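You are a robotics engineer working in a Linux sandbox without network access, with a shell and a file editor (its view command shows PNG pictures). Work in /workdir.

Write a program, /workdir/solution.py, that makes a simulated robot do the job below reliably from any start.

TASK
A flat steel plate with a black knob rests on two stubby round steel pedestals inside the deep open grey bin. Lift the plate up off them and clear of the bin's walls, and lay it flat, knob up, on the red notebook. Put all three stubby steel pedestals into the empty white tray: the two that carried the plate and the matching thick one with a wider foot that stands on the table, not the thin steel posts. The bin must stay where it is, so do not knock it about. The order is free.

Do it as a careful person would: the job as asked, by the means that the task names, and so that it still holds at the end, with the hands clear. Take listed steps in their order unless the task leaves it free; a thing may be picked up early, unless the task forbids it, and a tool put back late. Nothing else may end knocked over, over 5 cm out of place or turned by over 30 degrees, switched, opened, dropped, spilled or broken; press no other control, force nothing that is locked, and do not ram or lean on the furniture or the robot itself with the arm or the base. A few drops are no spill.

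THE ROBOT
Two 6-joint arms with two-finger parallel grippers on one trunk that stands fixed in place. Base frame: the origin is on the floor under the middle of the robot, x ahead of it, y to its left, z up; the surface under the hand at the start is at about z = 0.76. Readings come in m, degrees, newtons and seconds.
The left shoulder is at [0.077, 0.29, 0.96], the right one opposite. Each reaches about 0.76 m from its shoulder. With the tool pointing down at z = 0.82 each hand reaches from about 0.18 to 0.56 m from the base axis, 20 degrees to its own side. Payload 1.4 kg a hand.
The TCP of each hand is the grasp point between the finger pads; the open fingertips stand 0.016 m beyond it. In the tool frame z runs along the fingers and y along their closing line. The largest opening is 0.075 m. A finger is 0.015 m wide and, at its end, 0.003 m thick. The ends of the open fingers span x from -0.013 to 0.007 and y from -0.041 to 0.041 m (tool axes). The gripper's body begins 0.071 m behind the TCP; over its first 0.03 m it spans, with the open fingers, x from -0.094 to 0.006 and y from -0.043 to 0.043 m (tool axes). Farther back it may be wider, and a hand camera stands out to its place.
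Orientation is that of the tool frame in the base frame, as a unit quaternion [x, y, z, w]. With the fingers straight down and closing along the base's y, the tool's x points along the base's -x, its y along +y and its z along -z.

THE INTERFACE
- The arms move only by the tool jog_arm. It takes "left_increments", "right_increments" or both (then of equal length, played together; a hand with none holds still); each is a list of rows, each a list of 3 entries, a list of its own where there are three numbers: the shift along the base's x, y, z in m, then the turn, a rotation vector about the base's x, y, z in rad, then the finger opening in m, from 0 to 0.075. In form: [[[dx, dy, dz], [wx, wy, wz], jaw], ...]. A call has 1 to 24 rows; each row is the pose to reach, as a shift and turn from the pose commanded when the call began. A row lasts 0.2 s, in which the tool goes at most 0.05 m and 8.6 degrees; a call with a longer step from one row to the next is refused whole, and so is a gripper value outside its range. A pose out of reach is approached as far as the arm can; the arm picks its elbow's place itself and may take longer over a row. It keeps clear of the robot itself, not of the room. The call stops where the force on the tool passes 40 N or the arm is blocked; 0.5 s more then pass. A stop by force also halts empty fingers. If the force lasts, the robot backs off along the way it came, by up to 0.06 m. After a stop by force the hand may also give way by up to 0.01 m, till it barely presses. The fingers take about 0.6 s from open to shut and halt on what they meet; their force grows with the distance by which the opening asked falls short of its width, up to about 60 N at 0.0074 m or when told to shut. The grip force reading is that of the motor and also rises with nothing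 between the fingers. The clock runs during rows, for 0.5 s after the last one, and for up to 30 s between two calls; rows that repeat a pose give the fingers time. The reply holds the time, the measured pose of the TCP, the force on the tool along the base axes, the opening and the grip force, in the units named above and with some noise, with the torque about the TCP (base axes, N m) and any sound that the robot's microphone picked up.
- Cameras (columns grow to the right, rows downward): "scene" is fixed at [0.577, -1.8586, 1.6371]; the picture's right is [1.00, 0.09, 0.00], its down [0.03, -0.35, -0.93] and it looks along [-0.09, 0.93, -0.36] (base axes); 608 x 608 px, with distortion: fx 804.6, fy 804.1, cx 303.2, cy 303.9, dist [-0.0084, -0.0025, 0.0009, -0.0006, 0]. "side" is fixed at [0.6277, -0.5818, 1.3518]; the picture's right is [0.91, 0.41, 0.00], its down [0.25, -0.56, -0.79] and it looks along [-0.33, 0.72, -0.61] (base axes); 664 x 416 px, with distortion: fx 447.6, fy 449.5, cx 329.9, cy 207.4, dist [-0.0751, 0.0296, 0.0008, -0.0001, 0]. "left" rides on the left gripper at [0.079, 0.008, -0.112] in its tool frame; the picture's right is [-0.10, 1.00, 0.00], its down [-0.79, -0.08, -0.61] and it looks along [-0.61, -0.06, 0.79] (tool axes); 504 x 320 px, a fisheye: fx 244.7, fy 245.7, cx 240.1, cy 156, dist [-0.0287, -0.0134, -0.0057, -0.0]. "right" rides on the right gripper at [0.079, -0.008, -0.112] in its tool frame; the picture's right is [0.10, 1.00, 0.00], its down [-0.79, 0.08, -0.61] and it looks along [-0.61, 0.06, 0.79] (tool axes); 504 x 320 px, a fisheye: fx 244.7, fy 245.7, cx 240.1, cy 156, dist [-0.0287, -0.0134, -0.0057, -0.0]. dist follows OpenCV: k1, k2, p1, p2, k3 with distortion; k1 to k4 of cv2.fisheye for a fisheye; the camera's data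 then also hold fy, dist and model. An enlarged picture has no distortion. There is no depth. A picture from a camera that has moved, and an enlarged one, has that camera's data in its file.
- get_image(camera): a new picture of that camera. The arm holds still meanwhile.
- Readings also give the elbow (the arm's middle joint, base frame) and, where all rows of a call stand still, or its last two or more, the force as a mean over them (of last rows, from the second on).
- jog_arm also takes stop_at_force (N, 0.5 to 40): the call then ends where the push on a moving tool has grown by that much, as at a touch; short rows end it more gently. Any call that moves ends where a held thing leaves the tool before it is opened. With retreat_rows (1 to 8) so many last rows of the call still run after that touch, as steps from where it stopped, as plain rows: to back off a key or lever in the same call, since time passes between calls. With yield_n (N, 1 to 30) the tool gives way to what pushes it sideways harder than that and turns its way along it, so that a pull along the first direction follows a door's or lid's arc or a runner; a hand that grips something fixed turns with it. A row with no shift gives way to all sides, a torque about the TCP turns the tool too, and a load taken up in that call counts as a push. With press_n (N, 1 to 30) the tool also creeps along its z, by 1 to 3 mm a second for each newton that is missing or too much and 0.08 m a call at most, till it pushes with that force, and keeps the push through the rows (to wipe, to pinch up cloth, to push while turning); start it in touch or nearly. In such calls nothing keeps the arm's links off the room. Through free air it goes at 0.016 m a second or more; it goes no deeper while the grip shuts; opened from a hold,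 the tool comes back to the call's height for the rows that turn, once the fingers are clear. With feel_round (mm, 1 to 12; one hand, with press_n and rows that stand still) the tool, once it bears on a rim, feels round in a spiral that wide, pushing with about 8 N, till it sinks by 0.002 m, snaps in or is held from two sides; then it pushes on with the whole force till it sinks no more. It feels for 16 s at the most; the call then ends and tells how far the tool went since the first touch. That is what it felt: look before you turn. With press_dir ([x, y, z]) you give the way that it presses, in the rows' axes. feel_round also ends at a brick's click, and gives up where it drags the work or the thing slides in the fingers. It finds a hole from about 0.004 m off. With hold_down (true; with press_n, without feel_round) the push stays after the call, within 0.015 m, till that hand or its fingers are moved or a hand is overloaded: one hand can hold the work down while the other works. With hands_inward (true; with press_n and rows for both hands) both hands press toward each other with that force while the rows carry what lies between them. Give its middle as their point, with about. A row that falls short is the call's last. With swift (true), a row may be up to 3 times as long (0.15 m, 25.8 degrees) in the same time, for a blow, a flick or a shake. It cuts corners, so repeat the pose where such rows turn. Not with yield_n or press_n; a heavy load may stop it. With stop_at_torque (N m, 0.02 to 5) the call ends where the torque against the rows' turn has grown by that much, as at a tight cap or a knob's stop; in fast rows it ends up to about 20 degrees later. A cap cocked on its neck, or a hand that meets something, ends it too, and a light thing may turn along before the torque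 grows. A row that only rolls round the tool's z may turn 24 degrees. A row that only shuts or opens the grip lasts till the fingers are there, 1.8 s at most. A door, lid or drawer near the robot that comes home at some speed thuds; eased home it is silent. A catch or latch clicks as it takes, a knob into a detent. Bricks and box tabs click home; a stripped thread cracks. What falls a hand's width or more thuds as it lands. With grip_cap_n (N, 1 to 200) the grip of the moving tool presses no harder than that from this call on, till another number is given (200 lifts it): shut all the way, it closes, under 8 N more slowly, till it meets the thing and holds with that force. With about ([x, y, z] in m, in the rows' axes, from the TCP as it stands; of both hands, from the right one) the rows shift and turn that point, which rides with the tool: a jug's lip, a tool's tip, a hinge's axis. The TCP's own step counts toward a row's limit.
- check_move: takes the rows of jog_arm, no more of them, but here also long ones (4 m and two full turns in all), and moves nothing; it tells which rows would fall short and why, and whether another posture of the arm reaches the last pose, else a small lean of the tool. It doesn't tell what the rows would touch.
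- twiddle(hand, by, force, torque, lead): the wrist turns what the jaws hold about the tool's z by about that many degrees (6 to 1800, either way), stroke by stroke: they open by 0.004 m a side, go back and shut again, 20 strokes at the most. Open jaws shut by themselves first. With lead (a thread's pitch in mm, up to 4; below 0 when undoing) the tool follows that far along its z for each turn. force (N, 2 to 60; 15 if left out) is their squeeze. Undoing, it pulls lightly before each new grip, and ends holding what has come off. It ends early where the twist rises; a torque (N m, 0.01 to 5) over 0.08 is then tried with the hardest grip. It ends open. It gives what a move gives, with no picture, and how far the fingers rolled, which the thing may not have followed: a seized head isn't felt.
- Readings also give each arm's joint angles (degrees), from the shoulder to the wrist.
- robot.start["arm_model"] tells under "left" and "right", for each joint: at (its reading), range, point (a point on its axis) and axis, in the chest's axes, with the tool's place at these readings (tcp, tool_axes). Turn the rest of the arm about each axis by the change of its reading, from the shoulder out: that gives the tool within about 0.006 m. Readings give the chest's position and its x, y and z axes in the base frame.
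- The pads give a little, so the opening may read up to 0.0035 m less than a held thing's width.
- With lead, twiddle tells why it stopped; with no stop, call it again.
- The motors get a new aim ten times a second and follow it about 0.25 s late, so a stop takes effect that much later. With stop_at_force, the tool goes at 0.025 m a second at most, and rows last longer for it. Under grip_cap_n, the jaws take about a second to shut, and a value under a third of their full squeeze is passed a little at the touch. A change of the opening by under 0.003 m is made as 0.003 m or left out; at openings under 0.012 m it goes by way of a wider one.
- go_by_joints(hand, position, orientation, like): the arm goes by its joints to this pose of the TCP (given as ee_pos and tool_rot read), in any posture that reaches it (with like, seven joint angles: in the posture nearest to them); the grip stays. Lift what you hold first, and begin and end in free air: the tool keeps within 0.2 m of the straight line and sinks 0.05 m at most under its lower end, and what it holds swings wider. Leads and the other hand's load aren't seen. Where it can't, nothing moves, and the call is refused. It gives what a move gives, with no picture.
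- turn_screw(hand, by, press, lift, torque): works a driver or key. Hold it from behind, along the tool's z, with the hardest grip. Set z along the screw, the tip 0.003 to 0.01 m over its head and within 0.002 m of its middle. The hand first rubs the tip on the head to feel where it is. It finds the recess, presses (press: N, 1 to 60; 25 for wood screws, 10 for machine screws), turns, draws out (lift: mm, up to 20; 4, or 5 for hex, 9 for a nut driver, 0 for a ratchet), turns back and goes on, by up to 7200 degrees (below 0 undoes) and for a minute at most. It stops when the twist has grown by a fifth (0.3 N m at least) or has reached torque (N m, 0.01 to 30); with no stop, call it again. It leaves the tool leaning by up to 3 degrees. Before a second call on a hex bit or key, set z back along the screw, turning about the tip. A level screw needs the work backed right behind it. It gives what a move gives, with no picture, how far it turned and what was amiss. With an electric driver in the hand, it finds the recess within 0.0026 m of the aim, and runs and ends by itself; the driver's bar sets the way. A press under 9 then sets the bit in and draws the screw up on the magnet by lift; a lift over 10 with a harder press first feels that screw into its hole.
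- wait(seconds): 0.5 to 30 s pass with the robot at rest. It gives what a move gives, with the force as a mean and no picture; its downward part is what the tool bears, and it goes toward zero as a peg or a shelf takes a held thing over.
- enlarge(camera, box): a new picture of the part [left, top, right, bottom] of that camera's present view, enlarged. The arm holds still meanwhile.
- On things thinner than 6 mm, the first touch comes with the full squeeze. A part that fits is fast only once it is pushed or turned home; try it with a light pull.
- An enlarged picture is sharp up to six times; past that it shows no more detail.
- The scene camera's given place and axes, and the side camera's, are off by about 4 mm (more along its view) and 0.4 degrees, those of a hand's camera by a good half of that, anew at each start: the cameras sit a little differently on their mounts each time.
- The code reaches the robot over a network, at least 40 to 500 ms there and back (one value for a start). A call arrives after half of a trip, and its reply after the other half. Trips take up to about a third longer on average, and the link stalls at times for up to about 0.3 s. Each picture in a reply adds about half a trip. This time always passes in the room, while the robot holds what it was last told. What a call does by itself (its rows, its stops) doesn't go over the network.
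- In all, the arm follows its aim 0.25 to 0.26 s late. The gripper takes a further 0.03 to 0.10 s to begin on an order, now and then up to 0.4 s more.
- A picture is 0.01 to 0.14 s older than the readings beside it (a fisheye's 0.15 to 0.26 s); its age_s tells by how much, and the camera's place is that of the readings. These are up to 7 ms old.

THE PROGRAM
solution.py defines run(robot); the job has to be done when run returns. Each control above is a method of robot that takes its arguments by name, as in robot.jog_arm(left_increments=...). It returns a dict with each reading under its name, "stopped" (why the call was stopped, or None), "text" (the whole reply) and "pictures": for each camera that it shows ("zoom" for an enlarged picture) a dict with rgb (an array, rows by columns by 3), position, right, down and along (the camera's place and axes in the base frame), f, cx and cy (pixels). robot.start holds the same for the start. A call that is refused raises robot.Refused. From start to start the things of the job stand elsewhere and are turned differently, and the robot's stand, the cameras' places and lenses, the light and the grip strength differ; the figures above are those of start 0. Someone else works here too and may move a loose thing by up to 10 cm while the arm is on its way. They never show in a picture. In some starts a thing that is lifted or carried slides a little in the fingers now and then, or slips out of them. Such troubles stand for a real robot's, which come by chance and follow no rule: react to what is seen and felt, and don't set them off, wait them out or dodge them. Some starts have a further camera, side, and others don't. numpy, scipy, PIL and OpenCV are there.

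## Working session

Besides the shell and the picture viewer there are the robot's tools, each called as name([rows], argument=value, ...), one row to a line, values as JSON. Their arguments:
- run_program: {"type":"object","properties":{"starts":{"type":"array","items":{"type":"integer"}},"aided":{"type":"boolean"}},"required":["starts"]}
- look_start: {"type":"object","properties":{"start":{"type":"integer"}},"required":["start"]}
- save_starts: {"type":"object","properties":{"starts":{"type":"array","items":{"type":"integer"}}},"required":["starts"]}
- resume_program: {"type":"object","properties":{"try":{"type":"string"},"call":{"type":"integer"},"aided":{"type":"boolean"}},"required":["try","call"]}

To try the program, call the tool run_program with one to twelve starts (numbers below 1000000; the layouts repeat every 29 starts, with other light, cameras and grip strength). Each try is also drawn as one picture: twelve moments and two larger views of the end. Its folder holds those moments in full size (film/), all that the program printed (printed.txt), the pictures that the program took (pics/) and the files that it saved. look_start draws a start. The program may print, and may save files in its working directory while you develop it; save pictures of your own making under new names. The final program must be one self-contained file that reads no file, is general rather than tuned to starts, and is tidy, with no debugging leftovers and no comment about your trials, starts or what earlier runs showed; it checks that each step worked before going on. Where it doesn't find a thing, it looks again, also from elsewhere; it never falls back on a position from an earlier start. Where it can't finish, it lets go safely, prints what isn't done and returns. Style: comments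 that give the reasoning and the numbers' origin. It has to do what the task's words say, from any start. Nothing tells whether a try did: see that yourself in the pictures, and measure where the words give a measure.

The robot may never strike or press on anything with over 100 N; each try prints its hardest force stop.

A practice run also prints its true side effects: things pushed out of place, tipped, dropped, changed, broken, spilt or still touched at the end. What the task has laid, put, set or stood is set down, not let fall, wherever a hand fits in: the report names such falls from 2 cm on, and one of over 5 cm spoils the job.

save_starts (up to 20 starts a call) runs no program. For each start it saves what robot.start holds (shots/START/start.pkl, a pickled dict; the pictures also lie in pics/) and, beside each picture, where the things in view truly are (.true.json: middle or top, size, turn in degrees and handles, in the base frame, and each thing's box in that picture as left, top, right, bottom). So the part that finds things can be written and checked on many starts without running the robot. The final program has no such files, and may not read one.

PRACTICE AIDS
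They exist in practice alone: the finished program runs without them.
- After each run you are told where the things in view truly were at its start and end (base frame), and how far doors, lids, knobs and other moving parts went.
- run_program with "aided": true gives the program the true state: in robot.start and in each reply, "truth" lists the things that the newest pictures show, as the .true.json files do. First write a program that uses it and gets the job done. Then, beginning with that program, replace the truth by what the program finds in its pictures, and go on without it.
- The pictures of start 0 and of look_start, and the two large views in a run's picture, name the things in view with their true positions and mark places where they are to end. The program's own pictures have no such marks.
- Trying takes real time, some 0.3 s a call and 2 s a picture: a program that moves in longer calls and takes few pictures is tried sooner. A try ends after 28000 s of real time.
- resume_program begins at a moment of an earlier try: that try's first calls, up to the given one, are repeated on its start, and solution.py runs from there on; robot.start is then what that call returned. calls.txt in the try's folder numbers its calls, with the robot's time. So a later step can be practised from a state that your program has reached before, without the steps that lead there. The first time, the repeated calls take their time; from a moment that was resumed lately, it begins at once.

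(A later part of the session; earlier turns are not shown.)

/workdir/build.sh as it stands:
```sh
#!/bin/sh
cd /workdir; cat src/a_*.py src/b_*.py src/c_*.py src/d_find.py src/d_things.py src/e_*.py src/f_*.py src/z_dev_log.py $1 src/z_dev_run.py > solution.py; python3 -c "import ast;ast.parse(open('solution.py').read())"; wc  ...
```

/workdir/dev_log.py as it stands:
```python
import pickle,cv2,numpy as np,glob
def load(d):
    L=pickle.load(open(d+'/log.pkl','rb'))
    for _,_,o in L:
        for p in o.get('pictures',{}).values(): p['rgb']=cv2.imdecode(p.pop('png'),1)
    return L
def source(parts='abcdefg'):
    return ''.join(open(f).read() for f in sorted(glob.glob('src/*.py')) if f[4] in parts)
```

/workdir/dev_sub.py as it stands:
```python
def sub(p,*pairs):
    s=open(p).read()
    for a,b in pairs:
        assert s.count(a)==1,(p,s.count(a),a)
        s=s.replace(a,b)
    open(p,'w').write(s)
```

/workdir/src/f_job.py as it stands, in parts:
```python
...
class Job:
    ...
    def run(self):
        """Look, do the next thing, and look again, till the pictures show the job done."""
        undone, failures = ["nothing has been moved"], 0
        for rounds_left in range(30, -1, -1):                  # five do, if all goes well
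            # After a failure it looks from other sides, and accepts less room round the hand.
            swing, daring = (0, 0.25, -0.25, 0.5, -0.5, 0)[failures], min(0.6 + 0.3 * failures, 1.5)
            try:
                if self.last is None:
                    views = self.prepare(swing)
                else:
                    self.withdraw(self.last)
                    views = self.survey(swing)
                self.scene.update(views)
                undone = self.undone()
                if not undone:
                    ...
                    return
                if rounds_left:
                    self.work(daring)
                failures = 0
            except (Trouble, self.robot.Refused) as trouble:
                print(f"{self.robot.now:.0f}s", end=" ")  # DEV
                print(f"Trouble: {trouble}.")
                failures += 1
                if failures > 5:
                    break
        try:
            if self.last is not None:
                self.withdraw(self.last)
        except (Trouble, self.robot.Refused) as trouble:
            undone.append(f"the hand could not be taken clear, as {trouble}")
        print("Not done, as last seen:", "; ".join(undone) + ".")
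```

run_program(starts=[100,101,102,103,104,105,106,107,108,109])

```text
start 100: the program ran to its end; ended at 767 s after 480 calls; force stops 0; side effects: none; picture: runs/022_start100/film.png
truly, at the start (base frame, m): bath lid middle [0.5, -0.205, 0.816], turned -90.0 degrees; notebook middle [0.441, 0.305, 0.766], turned -176.0 degrees; drying tray top [0.501, 0.002, 0.761], turned -177.0 degrees; tall pedestal middle [0.382, -0.056, 0.779], turned 9.0 degrees; drying tray middle [0.501, 0.002, 0.769], turned -177.0 degrees; parts bin middle [0.5, -0.2, 0.822], turned 0.0 degrees; lid middle [0.685, 0.185, 0.943], turned -90.0 degrees; upper mirror knob middle [0.667, -0.432, 0.862], turned to 0.0 degrees (shut 0.0, open 120.0); lid middle [0.67, 0.01, 0.81], turned -90.0 degrees; cured mirror middle [0.633, -0.6, 0.768], turned -98.0 degrees
truly, at the end (base frame, m): bath lid middle [0.441, 0.306, 0.787], turned 95.0 degrees; notebook middle [0.441, 0.305, 0.766], turned -176.0 degrees; tall pedestal middle [0.501, 0.004, 0.783], turned -160.0 degrees; drying tray top [0.501, 0.002, 0.761], turned -177.0 degrees; tall pedestal middle [0.458, -0.01, 0.783], turned 8.0 degrees; tall pedestal middle [0.547, 0.003, 0.783], turned 44.0 degrees; parts bin middle [0.5, -0.2, 0.822], turned 0.0 degrees; upper mirror knob middle [0.667, -0.432, 0.862], turned to 0.0 degrees (shut 0.0, open 120.0)
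truly, parts that move: upper mirror knob turns from 0 (shut) to 120 (open) degrees: 0 at the start, 0 to 0 on the way, 0 at the end; lower mirror knob turns from 0 (shut) to 120 (open) degrees: 0 at the start, 0 to 0 on the way, 0 at the end
Trouble: the pedestal is no longer there.
Trouble: the pedestal is no longer there.
Trouble: the pedestal is no longer there.
Trouble: the pedestal is no longer there.
Done: the plate lies on the notebook and three pedestals are in the tray.

start 101: the program ran to its end; ended at 516 s after 297 calls; force stops 0; side effects: none; picture: runs/022_start101/film.png
truly, at the start (base frame, m): bath lid middle [0.5, -0.105, 0.816], turned -90.0 degrees; notebook middle [0.465, 0.345, 0.766], turned 120.0 degrees; drying tray top [0.516, 0.124, 0.761], turned 33.0 degrees; tall pedestal middle [0.385, 0.149, 0.779], turned 130.0 degrees; drying tray middle [0.516, 0.124, 0.769], turned 33.0 degrees; lid middle [0.685, 0.285, 0.943], turned -90.0 degrees; parts bin middle [0.5, -0.1, 0.822], turned 0.0 degrees; lid middle [0.67, 0.11, 0.81], turned -90.0 degrees; deionised water bottle middle [0.685, 0.285, 0.854], turned -90.0 degrees; lab beaker middle [0.685, 0.19, 0.807], turned -90.0 degrees; crystal jar middle [0.67, 0.11, 0.786], turned -90.0 degrees; thumbscrew middle [0.658, 0.033, 0.775], turned -90.0 degrees; thumbscrew middle [0.658, -0.013, 0.775], turned -90.0 degrees; cured mirror middle [0.633, -0.5, 0.768], turned -98.0 degrees; screw tray middle [0.67, 0.0, 0.771], turned -90.0 degrees; upper mirror knob middle [0.667, -0.332, 0.862], turned to 0.0 degrees (shut 0.0, open 120.0)
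truly, at the end (base frame, m): bath lid middle [0.468, 0.354, 0.787], turned -153.0 degrees; notebook middle [0.465, 0.345, 0.766], turned 120.0 degrees; tall pedestal middle [0.524, 0.118, 0.783], turned -159.0 degrees; drying tray top [0.518, 0.125, 0.761], turned 33.0 degrees; tall pedestal middle [0.483, 0.103, 0.783], turned -145.0 degrees; tall pedestal middle [0.552, 0.158, 0.783], turned -159.0 degrees
truly, parts that move: upper mirror knob turns from 0 (shut) to 120 (open) degrees: 0 at the start, 0 to 0 on the way, 0 at the end; lower mirror knob turns from 0 (shut) to 120 (open) degrees: 0 at the start, 0 to 0 on the way, 0 at the end
Done: the plate lies on the notebook and three pedestals are in the tray.

start 102: the program ran to its end; ended at 1509 s after 793 calls; force stops 0; side effects: none; picture: runs/022_start102/film.png
truly, at the start (base frame, m): bath lid middle [0.45, -0.205, 0.816], turned -90.0 degrees; notebook middle [0.436, 0.226, 0.766], turned 78.0 degrees; drying tray top [0.46, 0.0, 0.761], turned 0.0 degrees; tall pedestal middle [0.344, 0.049, 0.779], turned 132.0 degrees; parts bin middle [0.45, -0.2, 0.822], turned 0.0 degrees; drying tray middle [0.46, 0.0, 0.769], turned 0.0 degrees; long optical post middle [0.61, -0.22, 0.803], turned -90.0 degrees; short optical post middle [0.61, -0.26, 0.791], turned -90.0 degrees; post rack middle [0.61, -0.28, 0.773], turned -90.0 degrees; thumbscrew middle [0.608, -0.113, 0.775], turned -90.0 degrees; upper mirror knob middle [0.617, -0.432, 0.862], turned to 0.0 degrees (shut 0.0, open 120.0); thumbscrew middle [0.632, -0.136, 0.775], turned -90.0 degrees; screw tray middle [0.62, -0.1, 0.771], turned -90.0 degrees; thumbscrew middle [0.608, -0.067, 0.775],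 turned -90.0 degrees; lower mirror knob middle [0.641, -0.408, 0.828], turned to 0.0 degrees (shut 0.0, open 120.0); thumbscrew middle [0.632, -0.09, 0.775], turned -90.0 degrees
truly, at the end (base frame, m): bath lid middle [0.445, 0.237, 0.787], turned -14.0 degrees; notebook middle [0.436, 0.226, 0.766], turned 78.0 degrees; tall pedestal middle [0.504, 0.003, 0.778], turned -92.0 degrees; drying tray top [0.46, 0.0, 0.761], turned 0.0 degrees; tall pedestal middle [0.462, 0.0, 0.783], turned -165.0 degrees; tall pedestal middle [0.42, 0.002, 0.783], turned 132.0 degrees; parts bin middle [0.45, -0.2, 0.822], turned 0.0 degrees; upper mirror knob middle [0.617, -0.432, 0.862], turned to 0.0 degrees (shut 0.0, open 120.0); cured mirror middle [0.583, -0.6, 0.768], turned -98.0 degrees; lower mirror knob middle [0.641, -0.408, 0.828], turned to 0.0 degrees (shut 0.0, open 120.0)
truly, parts that move: upper mirror knob turns from 0 (shut) to 120 (open) degrees: 0 at the start, 0 to 0 on the way, 0 at the end; lower mirror knob turns from 0 (shut) to 120 (open) degrees: 0 at the start, 0 to 0 on the way, 0 at the end; waveplate lever turns from 0 (shut) to 46 (open) degrees: -0 at the start, -0 to -0 on the way, -0 at the end
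Trouble: the right arm stopped in row 2 (right hand): the held thing left the tool; the commanded pose is now the measured one.
Trouble: the plate isn't in sight.
Trouble: the plate isn't in sight.
Trouble: the right arm stopped in row 2 (right hand): the held thing left the tool; the commanded pose is now the measured one.
Trouble: the pedestal is no longer there.
Done: the plate lies on the notebook and three pedestals are in the tray.

start 103: the program ran to its end; ended at 803 s after 493 calls; force stops 0; side effects: none; picture: runs/022_start103/film.png
truly, at the start (base frame, m): bath lid middle [0.55, -0.155, 0.816], turned -90.0 degrees; notebook middle [0.537, 0.318, 0.766], turned 38.0 degrees; drying tray top [0.497, 0.092, 0.761], turned -174.0 degrees; tall pedestal middle [0.424, -0.022, 0.779], turned -89.0 degrees; drying tray middle [0.497, 0.092, 0.769], turned -174.0 degrees; parts bin middle [0.55, -0.15, 0.822], turned 0.0 degrees; lid middle [0.735, 0.235, 0.943], turned -90.0 degrees
truly, at the end (base frame, m): bath lid middle [0.541, 0.318, 0.787], turned -46.0 degrees; notebook middle [0.537, 0.318, 0.766], turned 38.0 degrees; tall pedestal middle [0.456, 0.088, 0.783], turned -160.0 degrees; drying tray top [0.497, 0.092, 0.761], turned -174.0 degrees; tall pedestal middle [0.504, 0.083, 0.783], turned -125.0 degrees; tall pedestal middle [0.542, 0.108, 0.783], turned 25.0 degrees
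truly, parts that move: upper mirror knob turns from 0 (shut) to 120 (open) degrees: 0 at the start, 0 to 0 on the way, 0 at the end; lower mirror knob turns from 0 (shut) to 120 (open) degrees: 0 at the start, 0 to 0 on the way, 0 at the end; waveplate lever turns from 0 (shut) to 46 (open) degrees: -0 at the start, -0 to -0 on the way, -0 at the end
Trouble: the right arm stopped in row 1 (right hand): the held thing left the tool; the commanded pose is now the measured one.
Trouble: the fingers missed the plate.
Done: the plate lies on the notebook and three pedestals are in the tray.

start 104: the program ran to its end; ended at 723 s after 400 calls; force stops 0; side effects: none; picture: runs/022_start104/film.png
truly, at the start (base frame, m): bath lid middle [0.55, -0.205, 0.816], turned -90.0 degrees; notebook middle [0.524, 0.226, 0.766], turned 179.0 degrees; drying tray top [0.56, 0.0, 0.761], turned 0.0 degrees; tall pedestal middle [0.413, 0.094, 0.779], turned -3.0 degrees; drying tray middle [0.56, 0.0, 0.769], turned 0.0 degrees; parts bin middle [0.55, -0.2, 0.822], turned 0.0 degrees; cured mirror middle [0.683, -0.6, 0.768], turned -98.0 degrees; upper mirror knob middle [0.717, -0.432, 0.862], turned to 0.0 degrees (shut 0.0, open 120.0)
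truly, at the end (base frame, m): bath lid middle [0.528, 0.224, 0.787], turned -90.0 degrees; notebook middle [0.524, 0.226, 0.766], turned 179.0 degrees; tall pedestal middle [0.565, 0.004, 0.783], turned -152.0 degrees; drying tray top [0.561, 0.0, 0.761], turned 0.0 degrees; tall pedestal middle [0.611, 0.017, 0.783], turned -156.0 degrees; tall pedestal middle [0.517, 0.004, 0.783], turned -52.0 degrees; parts bin middle [0.55, -0.2, 0.822], turned 0.0 degrees
truly, parts that move: upper mirror knob turns from 0 (shut) to 120 (open) degrees: 0 at the start, 0 to 0 on the way, 0 at the end; lower mirror knob turns from 0 (shut) to 120 (open) degrees: 0 at the start, 0 to 0 on the way, 0 at the end
Trouble: the fingers missed the pedestal.
Done: the plate lies on the notebook and three pedestals are in the tray.

start 105: the program ran to its end; ended at 517 s after 293 calls; force stops 0; side effects: none; picture: runs/022_start105/film.png
truly, at the start (base frame, m): bath lid middle [0.45, -0.105, 0.816], turned -90.0 degrees; notebook middle [0.395, 0.32, 0.766], turned -23.0 degrees; drying tray top [0.46, 0.1, 0.761], turned 0.0 degrees; tall pedestal middle [0.318, 0.116, 0.779], turned -90.0 degrees; drying tray middle [0.46, 0.1, 0.769], turned 0.0 degrees; parts bin middle [0.45, -0.1, 0.822], turned 0.0 degrees; lid middle [0.635, 0.285, 0.943], turned -90.0 degrees; upper mirror knob middle [0.617, -0.332, 0.862], turned to 0.0 degrees (shut 0.0, open 120.0); lid middle [0.62, 0.11, 0.81], turned -90.0 degrees; cured mirror middle [0.583, -0.5, 0.768], turned -98.0 degrees; crystal jar middle [0.62, 0.11, 0.786], turned -90.0 degrees; lab beaker middle [0.635, 0.19, 0.807], turned -90.0 degrees; doubling crystal middle [0.62, 0.11, 0.769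], turned -70.0 degrees; thumbscrew middle [0.608, 0.033, 0.775], turned -90.0 degrees; deionised water bottle middle [0.635, 0.285, 0.854], turned -90.0 degrees; waveplate lever middle [0.663, -0.529, 0.854], turned to -0.0 degrees (shut 0.0, open 46.0)
truly, at the end (base frame, m): bath lid middle [0.406, 0.316, 0.787], turned -112.0 degrees; notebook middle [0.395, 0.32, 0.766], turned -23.0 degrees; tall pedestal middle [0.417, 0.094, 0.783], turned -178.0 degrees; drying tray top [0.46, 0.1, 0.761], turned 0.0 degrees; tall pedestal middle [0.463, 0.102, 0.783], turned -160.0 degrees; tall pedestal middle [0.507, 0.1, 0.783], turned -41.0 degrees; cured mirror middle [0.583, -0.5, 0.768], turned -98.0 degrees; upper mirror knob middle [0.617, -0.332, 0.862], turned to 0.0 degrees (shut 0.0, open 120.0); lid middle [0.635, 0.285, 0.943], turned -90.0 degrees; hex key middle [0.585, -0.64, 0.762], turned -90.0 degrees
truly, parts that move: upper mirror knob turns from 0 (shut) to 120 (open) degrees: 0 at the start, 0 to 0 on the way, 0 at the end; waveplate lever turns from 0 (shut) to 46 (open) degrees: -0 at the start, -0 to -0 on the way, -0 at the end; lower mirror knob turns from 0 (shut) to 120 (open) degrees: 0 at the start, 0 to 0 on the way, 0 at the end
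Done: the plate lies on the notebook and three pedestals are in the tray.

start 106: the program ran to its end; ended at 532 s after 349 calls; force stops 0; side effects: none; picture: runs/022_start106/film.png
truly, at the start (base frame, m): bath lid middle [0.55, -0.155, 0.816], turned -90.0 degrees; notebook middle [0.521, 0.315, 0.766], turned 56.0 degrees; drying tray top [0.56, 0.05, 0.761], turned 0.0 degrees; tall pedestal middle [0.418, 0.01, 0.779], turned -160.0 degrees; drying tray middle [0.56, 0.05, 0.769], turned 0.0 degrees; parts bin middle [0.55, -0.15, 0.822], turned 0.0 degrees; lid middle [0.735, 0.235, 0.943], turned -90.0 degrees; lid middle [0.72, 0.06, 0.81], turned -90.0 degrees
truly, at the end (base frame, m): bath lid middle [0.529, 0.316, 0.787], turned 145.0 degrees; notebook middle [0.521, 0.315, 0.766], turned 56.0 degrees; tall pedestal middle [0.523, 0.046, 0.783], turned -159.0 degrees; drying tray top [0.56, 0.05, 0.761], turned 0.0 degrees; tall pedestal middle [0.561, 0.053, 0.783], turned -155.0 degrees; tall pedestal middle [0.607, 0.049, 0.783], turned -129.0 degrees
truly, parts that move: upper mirror knob turns from 0 (shut) to 120 (open) degrees: 0 at the start, 0 to 0 on the way, 0 at the end; lower mirror knob turns from 0 (shut) to 120 (open) degrees: 0 at the start, 0 to 0 on the way, 0 at the end
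Done: the plate lies on the notebook and three pedestals are in the tray.

start 107: the program ran to its end; ended at 535 s after 336 calls; force stops 0; side effects: none; picture: runs/022_start107/film.png
truly, at the start (base frame, m): bath lid middle [0.45, -0.205, 0.816], turned -90.0 degrees; notebook middle [0.471, 0.302, 0.766], turned 18.0 degrees; drying tray top [0.467, 0.069, 0.761], turned 174.0 degrees; tall pedestal middle [0.335, 0.101, 0.779], turned -74.0 degrees; parts bin middle [0.45, -0.2, 0.822], turned 0.0 degrees; drying tray middle [0.467, 0.069, 0.769], turned 174.0 degrees; long optical post middle [0.61, -0.22, 0.803], turned -90.0 degrees; short optical post middle [0.61, -0.26, 0.791], turned -90.0 degrees; thumbscrew middle [0.608, -0.113, 0.775], turned -90.0 degrees; post rack middle [0.61, -0.28, 0.773], turned -90.0 degrees; thumbscrew middle [0.608, -0.067, 0.775], turned -90.0 degrees; screw tray middle [0.62, -0.1, 0.771], turned -90.0 degrees; thumbscrew middle [0.632, -0.136, 0.775], turned -90.0 degrees; lid middle [0.635, 0.185, 0.943], turned -90.0 degrees; thumbscrew middle [0.632, -0.09, 0.775], turned -90.0 degrees; lid middle [0.62, 0.01, 0.81], turned -90.0 degrees
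truly, at the end (base frame, m): bath lid middle [0.477, 0.303, 0.787], turned -70.0 degrees; notebook middle [0.471, 0.302, 0.766], turned 18.0 degrees; tall pedestal middle [0.426, 0.074, 0.783], turned 175.0 degrees; drying tray top [0.467, 0.069, 0.761], turned 174.0 degrees; tall pedestal middle [0.469, 0.058, 0.783], turned -135.0 degrees; tall pedestal middle [0.512, 0.064, 0.783], turned -30.0 degrees; upper mirror knob middle [0.617, -0.432, 0.862], turned to 0.0 degrees (shut 0.0, open 120.0); parts bin middle [0.45, -0.2, 0.822], turned 0.0 degrees; cured mirror middle [0.583, -0.6, 0.768], turned -98.0 degrees; lower mirror knob middle [0.641, -0.408, 0.828], turned to 0.0 degrees (shut 0.0, open 120.0); short optical post middle [0.61, -0.26, 0.791], turned -90.0 degrees
truly, parts that move: lower mirror knob turns from 0 (shut) to 120 (open) degrees: 0 at the start, 0 to 0 on the way, 0 at the end; upper mirror knob turns from 0 (shut) to 120 (open) degrees: 0 at the start, 0 to 0 on the way, 0 at the end
Done: the plate lies on the notebook and three pedestals are in the tray.

start 108: the program ran to its end; ended at 714 s after 399 calls; force stops 0; side effects: none; picture: runs/022_start108/film.png
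truly, at the start (base frame, m): bath lid middle [0.5, -0.105, 0.816], turned -90.0 degrees; notebook middle [0.439, 0.293, 0.766], turned -105.0 degrees; drying tray top [0.522, 0.092, 0.761], turned -2.0 degrees; tall pedestal middle [0.387, -0.021, 0.779], turned 129.0 degrees; drying tray middle [0.522, 0.092, 0.769], turned -2.0 degrees; parts bin middle [0.5, -0.1, 0.822], turned 0.0 degrees; cured mirror middle [0.633, -0.5, 0.768], turned -98.0 degrees; lid middle [0.685, 0.285, 0.943], turned -90.0 degrees; lid middle [0.67, 0.11, 0.81], turned -90.0 degrees; upper mirror knob middle [0.667, -0.332, 0.862], turned to 0.0 degrees (shut 0.0, open 120.0); crystal jar middle [0.67, 0.11, 0.786], turned -90.0 degrees; lab beaker middle [0.685, 0.19, 0.807], turned -90.0 degrees; deionised water bottle middle [0.685, 0.285, 0.854], turned -90.0 degrees; thumbscrew middle [0.658, 0.033, 0.775], turned -90.0 degrees; hex key middle [0.635, -0.64, 0.762], turned -90.0 degrees
truly, at the end (base frame, m): bath lid middle [0.445, 0.291, 0.787], turned -17.0 degrees; notebook middle [0.439, 0.293, 0.766], turned -105.0 degrees; tall pedestal middle [0.522, 0.092, 0.783], turned -170.0 degrees; drying tray top [0.522, 0.092, 0.761], turned -2.0 degrees; tall pedestal middle [0.479, 0.092, 0.783], turned 75.0 degrees; tall pedestal middle [0.571, 0.089, 0.783], turned 129.0 degrees
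truly, parts that move: upper mirror knob turns from 0 (shut) to 120 (open) degrees: 0 at the start, 0 to 0 on the way, 0 at the end; lower mirror knob turns from 0 (shut) to 120 (open) degrees: 0 at the start, 0 to 0 on the way, 0 at the end
Trouble: the pedestal is no longer there.
Done: the plate lies on the notebook and three pedestals are in the tray.

start 109: the program ran to its end; ended at 1078 s after 649 calls; force stops 0; side effects: none; picture: runs/022_start109/film.png
truly, at the start (base frame, m): bath lid middle [0.55, -0.105, 0.816], turned -90.0 degrees; notebook middle [0.553, 0.298, 0.766], turned 114.0 degrees; drying tray top [0.56, 0.1, 0.761], turned 0.0 degrees; tall pedestal middle [0.43, -0.007, 0.779], turned 16.0 degrees; drying tray middle [0.56, 0.1, 0.769], turned 0.0 degrees; parts bin middle [0.55, -0.1, 0.822], turned 0.0 degrees; lid middle [0.72, 0.11, 0.81], turned -90.0 degrees
truly, at the end (base frame, m): bath lid middle [0.554, 0.3, 0.787], turned 21.0 degrees; notebook middle [0.553, 0.298, 0.766], turned 114.0 degrees; tall pedestal middle [0.524, 0.093, 0.783], turned -161.0 degrees; drying tray top [0.56, 0.1, 0.761], turned 0.0 degrees; tall pedestal middle [0.559, 0.102, 0.783], turned -143.0 degrees; tall pedestal middle [0.608, 0.099, 0.783], turned 15.0 degrees
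truly, parts that move: upper mirror knob turns from 0 (shut) to 120 (open) degrees: 0 at the start, 0 to 0 on the way, 0 at the end; lower mirror knob turns from 0 (shut) to 120 (open) degrees: 0 at the start, 0 to 0 on the way, 0 at the end; waveplate lever turns from 0 (shut) to 46 (open) degrees: -0 at the start, -0 to -0 on the way, -0 at the end
Trouble: the right arm stopped in row 3 (right hand): the held thing left the tool; the commanded pose is now the measured one.
Trouble: the plate isn't in sight.
Trouble: the plate isn't in sight.
Trouble: the right arm stopped in row 1 (right hand): the held thing left the tool; the commanded pose is now the measured one.
Trouble: the plate isn't in sight.
Trouble: the right arm stopped in row 1 (right hand): the held thing left the tool; the commanded pose is now the measured one.
Done: the plate lies on the notebook and three pedestals are in the tray.
```

View /workdir/runs/022_start102/film.png

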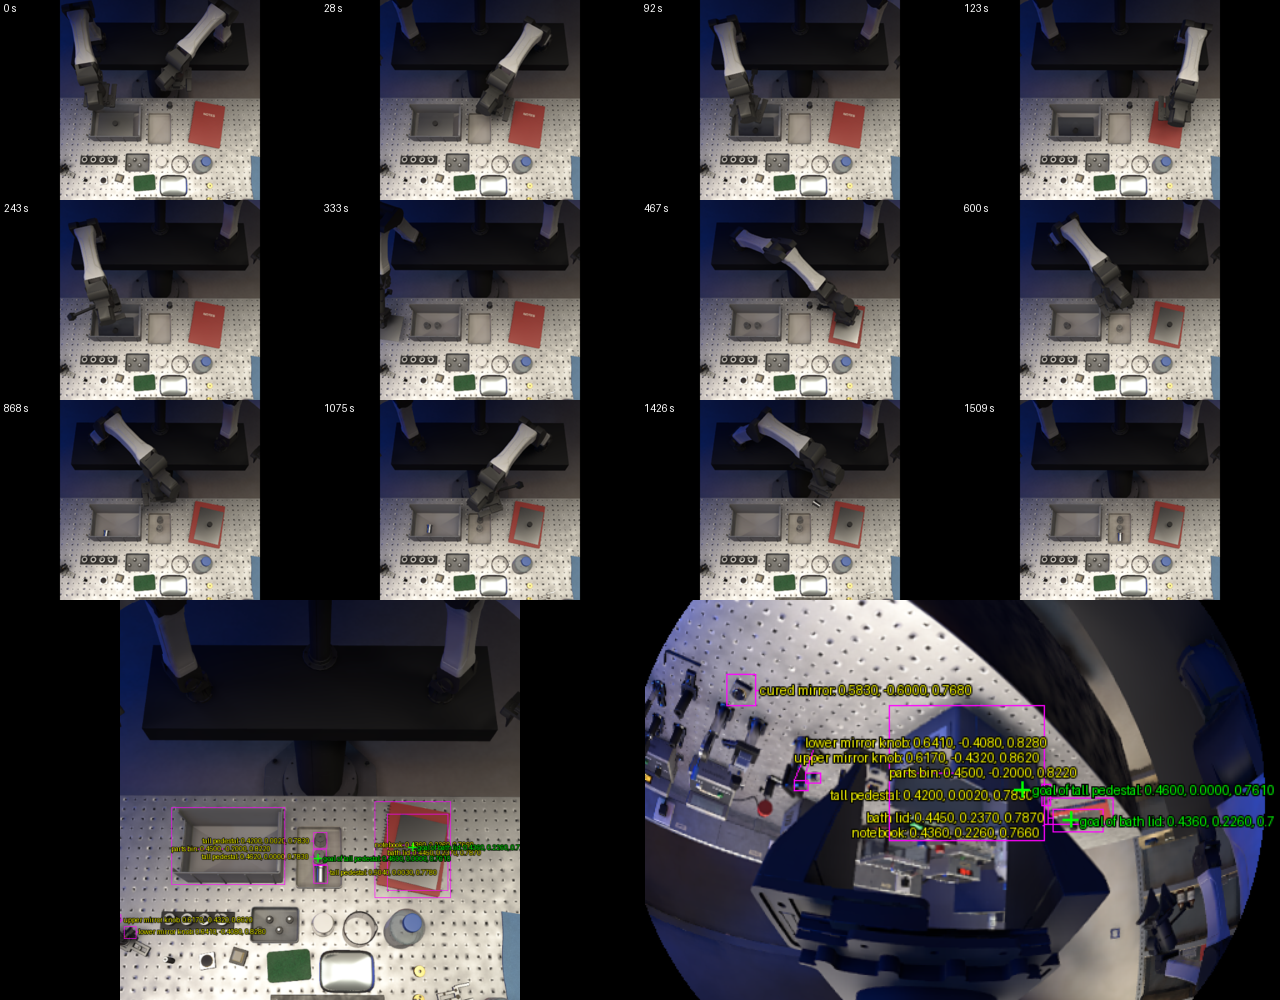

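```bash
cd /workdir; cp solution.py good_022.py; ls runs/022_start102; ls runs/022_start102/pics | head -8; ls runs/022_start102/pics | wc -l; head -5 runs/022_start102/calls.txt | cut -c1-200; grep -n "left the tool" runs/022_start1*/calls.txt | cut -c1-160; cat dev_rep.py
```

```text
calls.txt
film
film.png
pics
printed.txt
solution.py
000_left.json
000_left.png
000_right.json
000_right.png
000_scene.json
000_scene.png
000_side.json
000_side.png
510
1 4.1 s jog_arm
2 7.5 s jog_arm
3 7.7 s get_image
4 12.6 s jog_arm
5 12.8 s get_image
"""replay the pictures of a log through Arm.look"""
import sys,os,builtins,time
from dev_log import *
exec(source('abcd'))
np.set_printoptions(precision=3,suppress=True,linewidth=220)
class Fake:
    def __init__(s,L): s.L=L;s.start=L[0][2];s.i=0
    def get_image(s,camera): return s.L[s.i][2]
    def enlarge(s,camera,box): return s.L[s.i+1][2]
def replay(d,stop=None):
    """yields (call index, arm, views) for each look; the first 8 come once they are in one frame"""
    L=load(d);R=Fake(L);arms={s:Arm(R,s) for s in ('left','right')};V={'left':[],'right':[]};N={'left':0,'right':0};held=[]
    for i,(n,k,o) in enumerate(L[1:],1):
        if 'left_ee_pos' in o:
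            for a in arms.values(): a.reply=o
        if n=='get_image' and k['camera'] in arms:
            c=k['camera'];a=arms[c];R.i=i
            z=i+1<len(L) and L[i+1][0]=='enlarge'
            vs=a.look(np.array([.5,0,.76]) if z else None)
            for v in vs: v.side,v.call,v.jaw,v.truth=c,i,a.width(),o.get('truth',[])
            if held is None: yield i,a,vs;continue
            N[c]+=1;held.append((i,a,vs));V[c]+=vs if len(vs[0].holes) else []
            if N[c]==4: a.fit_mount(V[c]);a.count_cells()
            if N['left']==4 and N['right']==4:
                arms['left'].renumber(grid_offset(V['right'],V['left']))
                yield from held
                held=None
                if stop: return
if __name__=='__main__':
    for d in sys.argv[2:]:
        print(d)
        for _ in replay(d,int(sys.argv[1])): pass
```

```bash
cd /workdir && python3 - <<'E'
from dev_sub import sub
sub('src/f_job.py',
('''            swing, daring = (0, 0.25, -0.25, 0.5, -0.5, 0)[failures], min(0.6 + 0.3 * failures, 1.5)
''','''            swing, daring = (0, 0.25, -0.25, 0.5, -0.5)[failures % 5], min(0.6 + 0.3 * failures, 1.5)
'''),
('''                if failures > 5:
''','''                if failures == 10:                             # every side has had two looks
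'''))
E
./build.sh; python3 - <<'E'
import pickle,glob
for f in sorted(glob.glob('/workdir/cache/*.pkl')):
    for i,(k,g,T) in enumerate(pickle.load(open(f,'rb'))):
        t=T.get('bath lid')
        if k=='survey' and t and t['tilt']>3: print(f[15:],i,t['centre'],t['yaw'],t['tilt'],len(g))
E
grep -l "isn't in sight" runs/*/notes.txt; cat dev_g6.py; sed -n 1,12p dev_c.py
```

```text
1600 solution.py
008_start3.pkl 2 [0.472, -0.154, 0.808] -90.0 34 6
008_start3.pkl 3 [0.472, -0.154, 0.808] -90.0 34 6
008_start3.pkl 4 [0.472, -0.154, 0.808] -90.0 34 6
008_start3.pkl 5 [0.472, -0.154, 0.808] -90.0 34 6
008_start3.pkl 6 [0.472, -0.154, 0.808] -90.0 34 6
008_start3.pkl 7 [0.472, -0.154, 0.808] -90.0 34 6
008_start3.pkl 8 [0.472, -0.154, 0.808] -90.0 34 6
008_start3.pkl 9 [0.472, -0.154, 0.808] -90.0 34 6
008_start3.pkl 10 [0.472, -0.154, 0.808] -90.0 34 6
008_start3.pkl 12 [0.5, -0.164, 0.807] -81.0 21 6
009_start8.pkl 2 [0.522, -0.208, 0.808] -90.0 34 6
009_start8.pkl 3 [0.522, -0.208, 0.808] -90.0 34 6
013_start11.pkl 2 [0.472, -0.204, 0.808] -90.0 34 11
013_start15.pkl 2 [0.468, -0.178, 0.811] -90.0 21 11
013_start15.pkl 3 [0.468, -0.178, 0.811] -90.0 21 11
013_start15.pkl 4 [0.468, -0.178, 0.811] -90.0 21 11
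013_start15.pkl 5 [0.468, -0.178, 0.811] -90.0 21 11
013_start15.pkl 6 [0.468, -0.178, 0.811] -90.0 21 11
014_start21.pkl 2 [0.552, -0.102, 0.81] -88.0 118 15
014_start21.pkl 4 [0.552, -0.103, 0.807] -90.0 122 15
014_start21.pkl 6 [0.552, -0.103, 0.807] -90.0 122 15
014_start21.pkl 8 [0.552, -0.103, 0.807] -90.0 122 15
014_start21.pkl 9 [0.552, -0.103, 0.807] -90.0 122 15
014_start21.pkl 11 [0.552, -0.103, 0.807] -90.0 122 15
014_start21.pkl 13 [0.552, -0.103, 0.807] -90.0 122 15
014_start21.pkl 14 [0.552, -0.103, 0.807] -90.0 122 15
014_start21.pkl 15 [0.552, -0.103, 0.807] -90.0 122 15
runs/009_start8/notes.txt
runs/013_start15/notes.txt
runs/014_start21/notes.txt
runs/021_start21/notes.txt
exec(open('dev_c.py').read())
for n in (sys.argv[1:] or NAMES):
    S=Scene();row=[]
    for gi,V,T in groups(n,'survey'):
        V=[v for v in V if v.locked];log=[]
        if len(V)<8 or len(V)>13: continue
        print=lambda *a:log.append(a)
        try: S.update(V)
        except Trouble as e: row.append('%d TROUBLE %s'%(gi,e));continue
        print=builtins.print
        e=lambda f,t:1e3*np.linalg.norm(f[:2]-t['centre'][:2])
        big=max(e(S.bin,T['parts bin']),e(S.tray,T['drying tray']),e(S.book,T['notebook']),e(to_world(S.plate.frame,[[0,0,.014]])[0],T['bath lid']) if 'bath lid' in T else 0)
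        sc=[a[2] for a in log if len(a)>2 and 'Pedestal' in str(a[1])]
        pe=[min(e(to_world(p.frame,[[0,0,.019]])[0],q) for q in T['peds']) for p in S.pedestals]
        row.append('%d:%.0f %d/%d e%.0f %s'%(gi,big,len(pe),len(T['peds']),max(pe,default=0),'.'.join('%02d'%(100*x) for x in sorted(sc)[::-1][max(len(pe)-1,0):len(pe)+1])))
    builtins.print(n[6:-4],' | '.join(row),flush=True)
import sys,os,time,builtins
from dev_log import *
from dev_mont import mont
exec(open('src/a_head.py').read()+open('src/b_view.py').read()+open('src/c_arm.py').read()+open('src/d_find.py').read()+open('src/d_things.py').read()+open('src/e_plan.py').read())
np.set_printoptions(precision=3,suppress=True,linewidth=220)
def groups(name,kind=None):
    for gi,(k,g,T) in enumerate(pickle.load(open(name,'rb'))):
        if kind and k!=kind: continue
        V=[]
        for d in g:
            v=View({**d['pic'],'rgb':cv2.imdecode(d['pic']['rgb'],1)});v.locked,v.side,v.call,v.holes=d['locked'],d['side'],d['call'],d['holes']
            v.clear=cv2.imdecode(d['clear'],0).astype(np.float32)/255;V.append(v)
```

run_program(starts=[102,109,100], aided=true)

```text
start 102: the program ran to its end; ended at 641 s after 384 calls; force stops 0; side effects: none; picture: runs/023_start102/film.png
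truly, at the start (base frame, m): bath lid middle [0.45, -0.205, 0.816], turned -90.0 degrees; notebook middle [0.436, 0.226, 0.766], turned 78.0 degrees; drying tray top [0.46, 0.0, 0.761], turned 0.0 degrees; tall pedestal middle [0.344, 0.049, 0.779], turned 132.0 degrees; parts bin middle [0.45, -0.2, 0.822], turned 0.0 degrees; drying tray middle [0.46, 0.0, 0.769], turned 0.0 degrees; long optical post middle [0.61, -0.22, 0.803], turned -90.0 degrees; short optical post middle [0.61, -0.26, 0.791], turned -90.0 degrees; post rack middle [0.61, -0.28, 0.773], turned -90.0 degrees; thumbscrew middle [0.608, -0.113, 0.775], turned -90.0 degrees; upper mirror knob middle [0.617, -0.432, 0.862], turned to 0.0 degrees (shut 0.0, open 120.0); thumbscrew middle [0.632, -0.136, 0.775], turned -90.0 degrees; screw tray middle [0.62, -0.1, 0.771], turned -90.0 degrees; thumbscrew middle [0.608, -0.067, 0.775], turned -90.0 degrees; lower mirror knob middle [0.641, -0.408, 0.828], turned to 0.0 degrees (shut 0.0, open 120.0); thumbscrew middle [0.632, -0.09, 0.775], turned -90.0 degrees
truly, at the end (base frame, m): bath lid middle [0.441, 0.229, 0.787], turned 171.0 degrees; notebook middle [0.436, 0.226, 0.766], turned 78.0 degrees; tall pedestal middle [0.419, -0.001, 0.783], turned -180.0 degrees; drying tray top [0.46, 0.0, 0.761], turned 0.0 degrees; tall pedestal middle [0.463, -0.001, 0.783], turned -172.0 degrees; tall pedestal middle [0.509, -0.003, 0.783], turned -152.0 degrees; parts bin middle [0.45, -0.2, 0.822], turned 0.0 degrees; upper mirror knob middle [0.617, -0.432, 0.862], turned to 0.0 degrees (shut 0.0, open 120.0); cured mirror middle [0.583, -0.6, 0.768], turned -98.0 degrees; lower mirror knob middle [0.641, -0.408, 0.828], turned to 0.0 degrees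 (shut 0.0, open 120.0)
truly, parts that move: upper mirror knob turns from 0 (shut) to 120 (open) degrees: 0 at the start, 0 to 0 on the way, 0 at the end; lower mirror knob turns from 0 (shut) to 120 (open) degrees: 0 at the start, 0 to 0 on the way, 0 at the end
500s Trouble: the fingers missed the pedestal.
Done: the plate lies on the notebook and three pedestals are in the tray.

start 109: the program ran to its end; ended at 597 s after 388 calls; force stops 0; side effects: none; picture: runs/023_start109/film.png
truly, at the start (base frame, m): bath lid middle [0.55, -0.105, 0.816], turned -90.0 degrees; notebook middle [0.553, 0.298, 0.766], turned 114.0 degrees; drying tray top [0.56, 0.1, 0.761], turned 0.0 degrees; tall pedestal middle [0.43, -0.007, 0.779], turned 16.0 degrees; drying tray middle [0.56, 0.1, 0.769], turned 0.0 degrees; parts bin middle [0.55, -0.1, 0.822], turned 0.0 degrees; lid middle [0.72, 0.11, 0.81], turned -90.0 degrees
truly, at the end (base frame, m): bath lid middle [0.558, 0.302, 0.787], turned -154.0 degrees; notebook middle [0.553, 0.298, 0.766], turned 114.0 degrees; tall pedestal middle [0.516, 0.101, 0.783], turned -152.0 degrees; drying tray top [0.56, 0.1, 0.761], turned 0.0 degrees; tall pedestal middle [0.564, 0.104, 0.783], turned -144.0 degrees; tall pedestal middle [0.613, 0.098, 0.783], turned 9.0 degrees
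truly, parts that move: upper mirror knob turns from 0 (shut) to 120 (open) degrees: 0 at the start, 0 to 0 on the way, 0 at the end; lower mirror knob turns from 0 (shut) to 120 (open) degrees: 0 at the start, 0 to 0 on the way, 0 at the end
460s Trouble: the fingers missed the pedestal.
Done: the plate lies on the notebook and three pedestals are in the tray.

start 100: the program ran to its end; ended at 568 s after 386 calls; force stops 0; side effects: none; picture: runs/023_start100/film.png
truly, at the start (base frame, m): bath lid middle [0.5, -0.205, 0.816], turned -90.0 degrees; notebook middle [0.441, 0.305, 0.766], turned -176.0 degrees; drying tray top [0.501, 0.002, 0.761], turned -177.0 degrees; tall pedestal middle [0.382, -0.056, 0.779], turned 9.0 degrees; drying tray middle [0.501, 0.002, 0.769], turned -177.0 degrees; parts bin middle [0.5, -0.2, 0.822], turned 0.0 degrees; lid middle [0.685, 0.185, 0.943], turned -90.0 degrees; upper mirror knob middle [0.667, -0.432, 0.862], turned to 0.0 degrees (shut 0.0, open 120.0); lid middle [0.67, 0.01, 0.81], turned -90.0 degrees; cured mirror middle [0.633, -0.6, 0.768], turned -98.0 degrees
truly, at the end (base frame, m): bath lid middle [0.441, 0.306, 0.787], turned 95.0 degrees; notebook middle [0.441, 0.305, 0.766], turned -176.0 degrees; tall pedestal middle [0.46, 0.001, 0.783], turned -174.0 degrees; drying tray top [0.502, 0.002, 0.761], turned -177.0 degrees; tall pedestal middle [0.504, 0.003, 0.783], turned -160.0 degrees; tall pedestal middle [0.553, -0.001, 0.783], turned 49.0 degrees; parts bin middle [0.5, -0.2, 0.822], turned 0.0 degrees; upper mirror knob middle [0.667, -0.432, 0.862], turned to 0.0 degrees (shut 0.0, open 120.0)
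truly, parts that move: upper mirror knob turns from 0 (shut) to 120 (open) degrees: 0 at the start, 0 to 0 on the way, 0 at the end; lower mirror knob turns from 0 (shut) to 120 (open) degrees: 0 at the start, 0 to 0 on the way, 0 at the end
334s Trouble: the pedestal is no longer there.
Done: the plate lies on the notebook and three pedestals are in the tray.
```

```bash
cd /workdir && ls runs/022_start109/pics | grep png | sed -n 5,40p | tr '\n' ' '; cat runs/022_start109/pics/00[1-3]_right.json | head -c 700; echo; sed -n 1,60p runs/022_start109/calls.txt | awk '{printf "%s:%s ",$1,substr($4,1,3)}'; cat runs/022_start109/printed.txt | head -3
```

```text
004_right.png 006_right.png 007_zoom.png 010_right.png 011_zoom.png 014_right.png 015_zoom.png 017_left.png 020_left.png 021_zoom.png 023_left.png 024_zoom.png 027_left.png 032_right.png 058_right.png 059_zoom.png 061_right.png 062_zoom.png 065_right.png 066_zoom.png 068_right.png 069_zoom.png 072_right.png 073_zoom.png 077_left.png 078_zoom.png 080_left.png 081_zoom.png 084_left.png 088_right.png 089_zoom.png 091_right.png 092_zoom.png 094_right.png 095_zoom.png 098_right.png 
1:jog 2:jog 3:get 4:jog 5:get 6:enl 7:jog 8:get 9:enl 10:jog 11:get 12:enl 13:jog 14:get 15:jog 16:get 17:enl 18:jog 19:get 20:enl 21:jog 22:get 23:jog 24:jog 25:jog 26:get 27:jog 28:jog 29:jog 30:jog 31:jog 32:jog 33:jog 34:jog 35:jog 36:jog 37:jog 38:jog 39:jog 40:jog 41:jog 42:jog 43:jog 44:jog 45:jog 46:jog 47:get 48:enl 49:jog 50:get 51:enl 52:jog 53:get 54:enl 55:jog 56:get 57:enl 58:jog 59:get 60:enl Trouble: the right arm stopped in row 3 (right hand): the held thing left the tool; the commanded pose is now the measured one.
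Trouble: the plate isn't in sight.
Trouble: the plate isn't in sight.cat: 'runs/022_start109/pics/00[1-3]_right.json': No such file or directory
```

```bash
cd /workdir && ls && cat final.sh build.sh && wc -l src/*.py && diff <(./final.sh >/dev/null 2>&1; cat solution.py) good_022.py
```

```text
build.sh
cache
dev_b1.py
dev_c.py
dev_cache.py
dev_cam.py
dev_cmd.py
dev_f1.py
dev_f2.py
dev_g1.py
dev_g10.py
dev_g11.py
dev_g12.py
dev_g13.py
dev_g14.py
dev_g15.py
dev_g16.py
dev_g2.py
dev_g3.py
dev_g4.py
dev_g5.py
dev_g6.py
dev_g7.py
dev_g8.py
dev_g9.py
dev_h1.py
dev_head.py
dev_k1.py
dev_kin.py
dev_lay.py
dev_log.py
dev_m1.py
dev_mont.py
dev_n.sh
dev_p1.py
dev_p10.py
dev_p11.py
dev_p2.py
dev_p3.py
dev_p4.py
dev_p5.py
dev_p6.py
dev_p7.py
dev_p8.py
dev_p9.py
dev_pl.py
dev_r1.py
dev_r2.py
dev_r3.py
dev_rep.py
dev_s1.py
dev_s2.py
dev_s3.py
dev_sub.py
dev_t1.py
dev_t10.py
dev_t2.py
dev_t3.py
dev_t4.py
dev_t5.py
dev_t6.py
dev_t7.py
dev_t8.py
dev_t9.py
dev_tr.py
dev_truth.py
dev_v1.py
dev_v2.py
dev_z1.py
dev_z2.py
final.sh
good_022.py
pics
runs
shots
solution.py
src
src_old1
src_old2
src_old3
start0
v
#!/bin/sh
cd /workdir
cat src/a_*.py src/b_*.py src/c_*.py src/d_find.py src/d_things.py src/e_*.py src/f_*.py | grep -v '# DEV$' > solution.py
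printf '\n\ndef run(robot):\n    Job(robot).run()\n' >> solution.py
python3 -c "import ast;ast.parse(open('solution.py').read())"; wc -l solution.py; grep -n "DEV\|robot.now" solution.py; awk 'length>110{print FILENAME": "FNR": "length}' solution.py
#!/bin/sh
cd /workdir; cat src/a_*.py src/b_*.py src/c_*.py src/d_find.py src/d_things.py src/e_*.py src/f_*.py src/z_dev_log.py $1 src/z_dev_run.py > solution.py; python3 -c "import ast;ast.parse(open('solution.py').read())"; wc -l solution.py
  124 src/a_head.py
  132 src/b_view.py
  347 src/c_arm.py
  163 src/d_find.py
  252 src/d_things.py
  237 src/e_plan.py
  311 src/f_job.py
   27 src/z_dev_drop.py
   42 src/z_dev_drop2.py
   42 src/z_dev_drop3.py
   19 src/z_dev_log.py
   15 src/z_dev_run.py
   26 src/z_dev_survey.py
 1737 total
1522c1522
<             swing, daring = (0, 0.25, -0.25, 0.5, -0.5)[failures % 5], min(0.6 + 0.3 * failures, 1.5)
---
>             swing, daring = (0, 0.25, -0.25, 0.5, -0.5, 0)[failures], min(0.6 + 0.3 * failures, 1.5)
1540c1540
<                 if failures == 10:                             # every side has had two looks
---
>                 if failures > 5:
```

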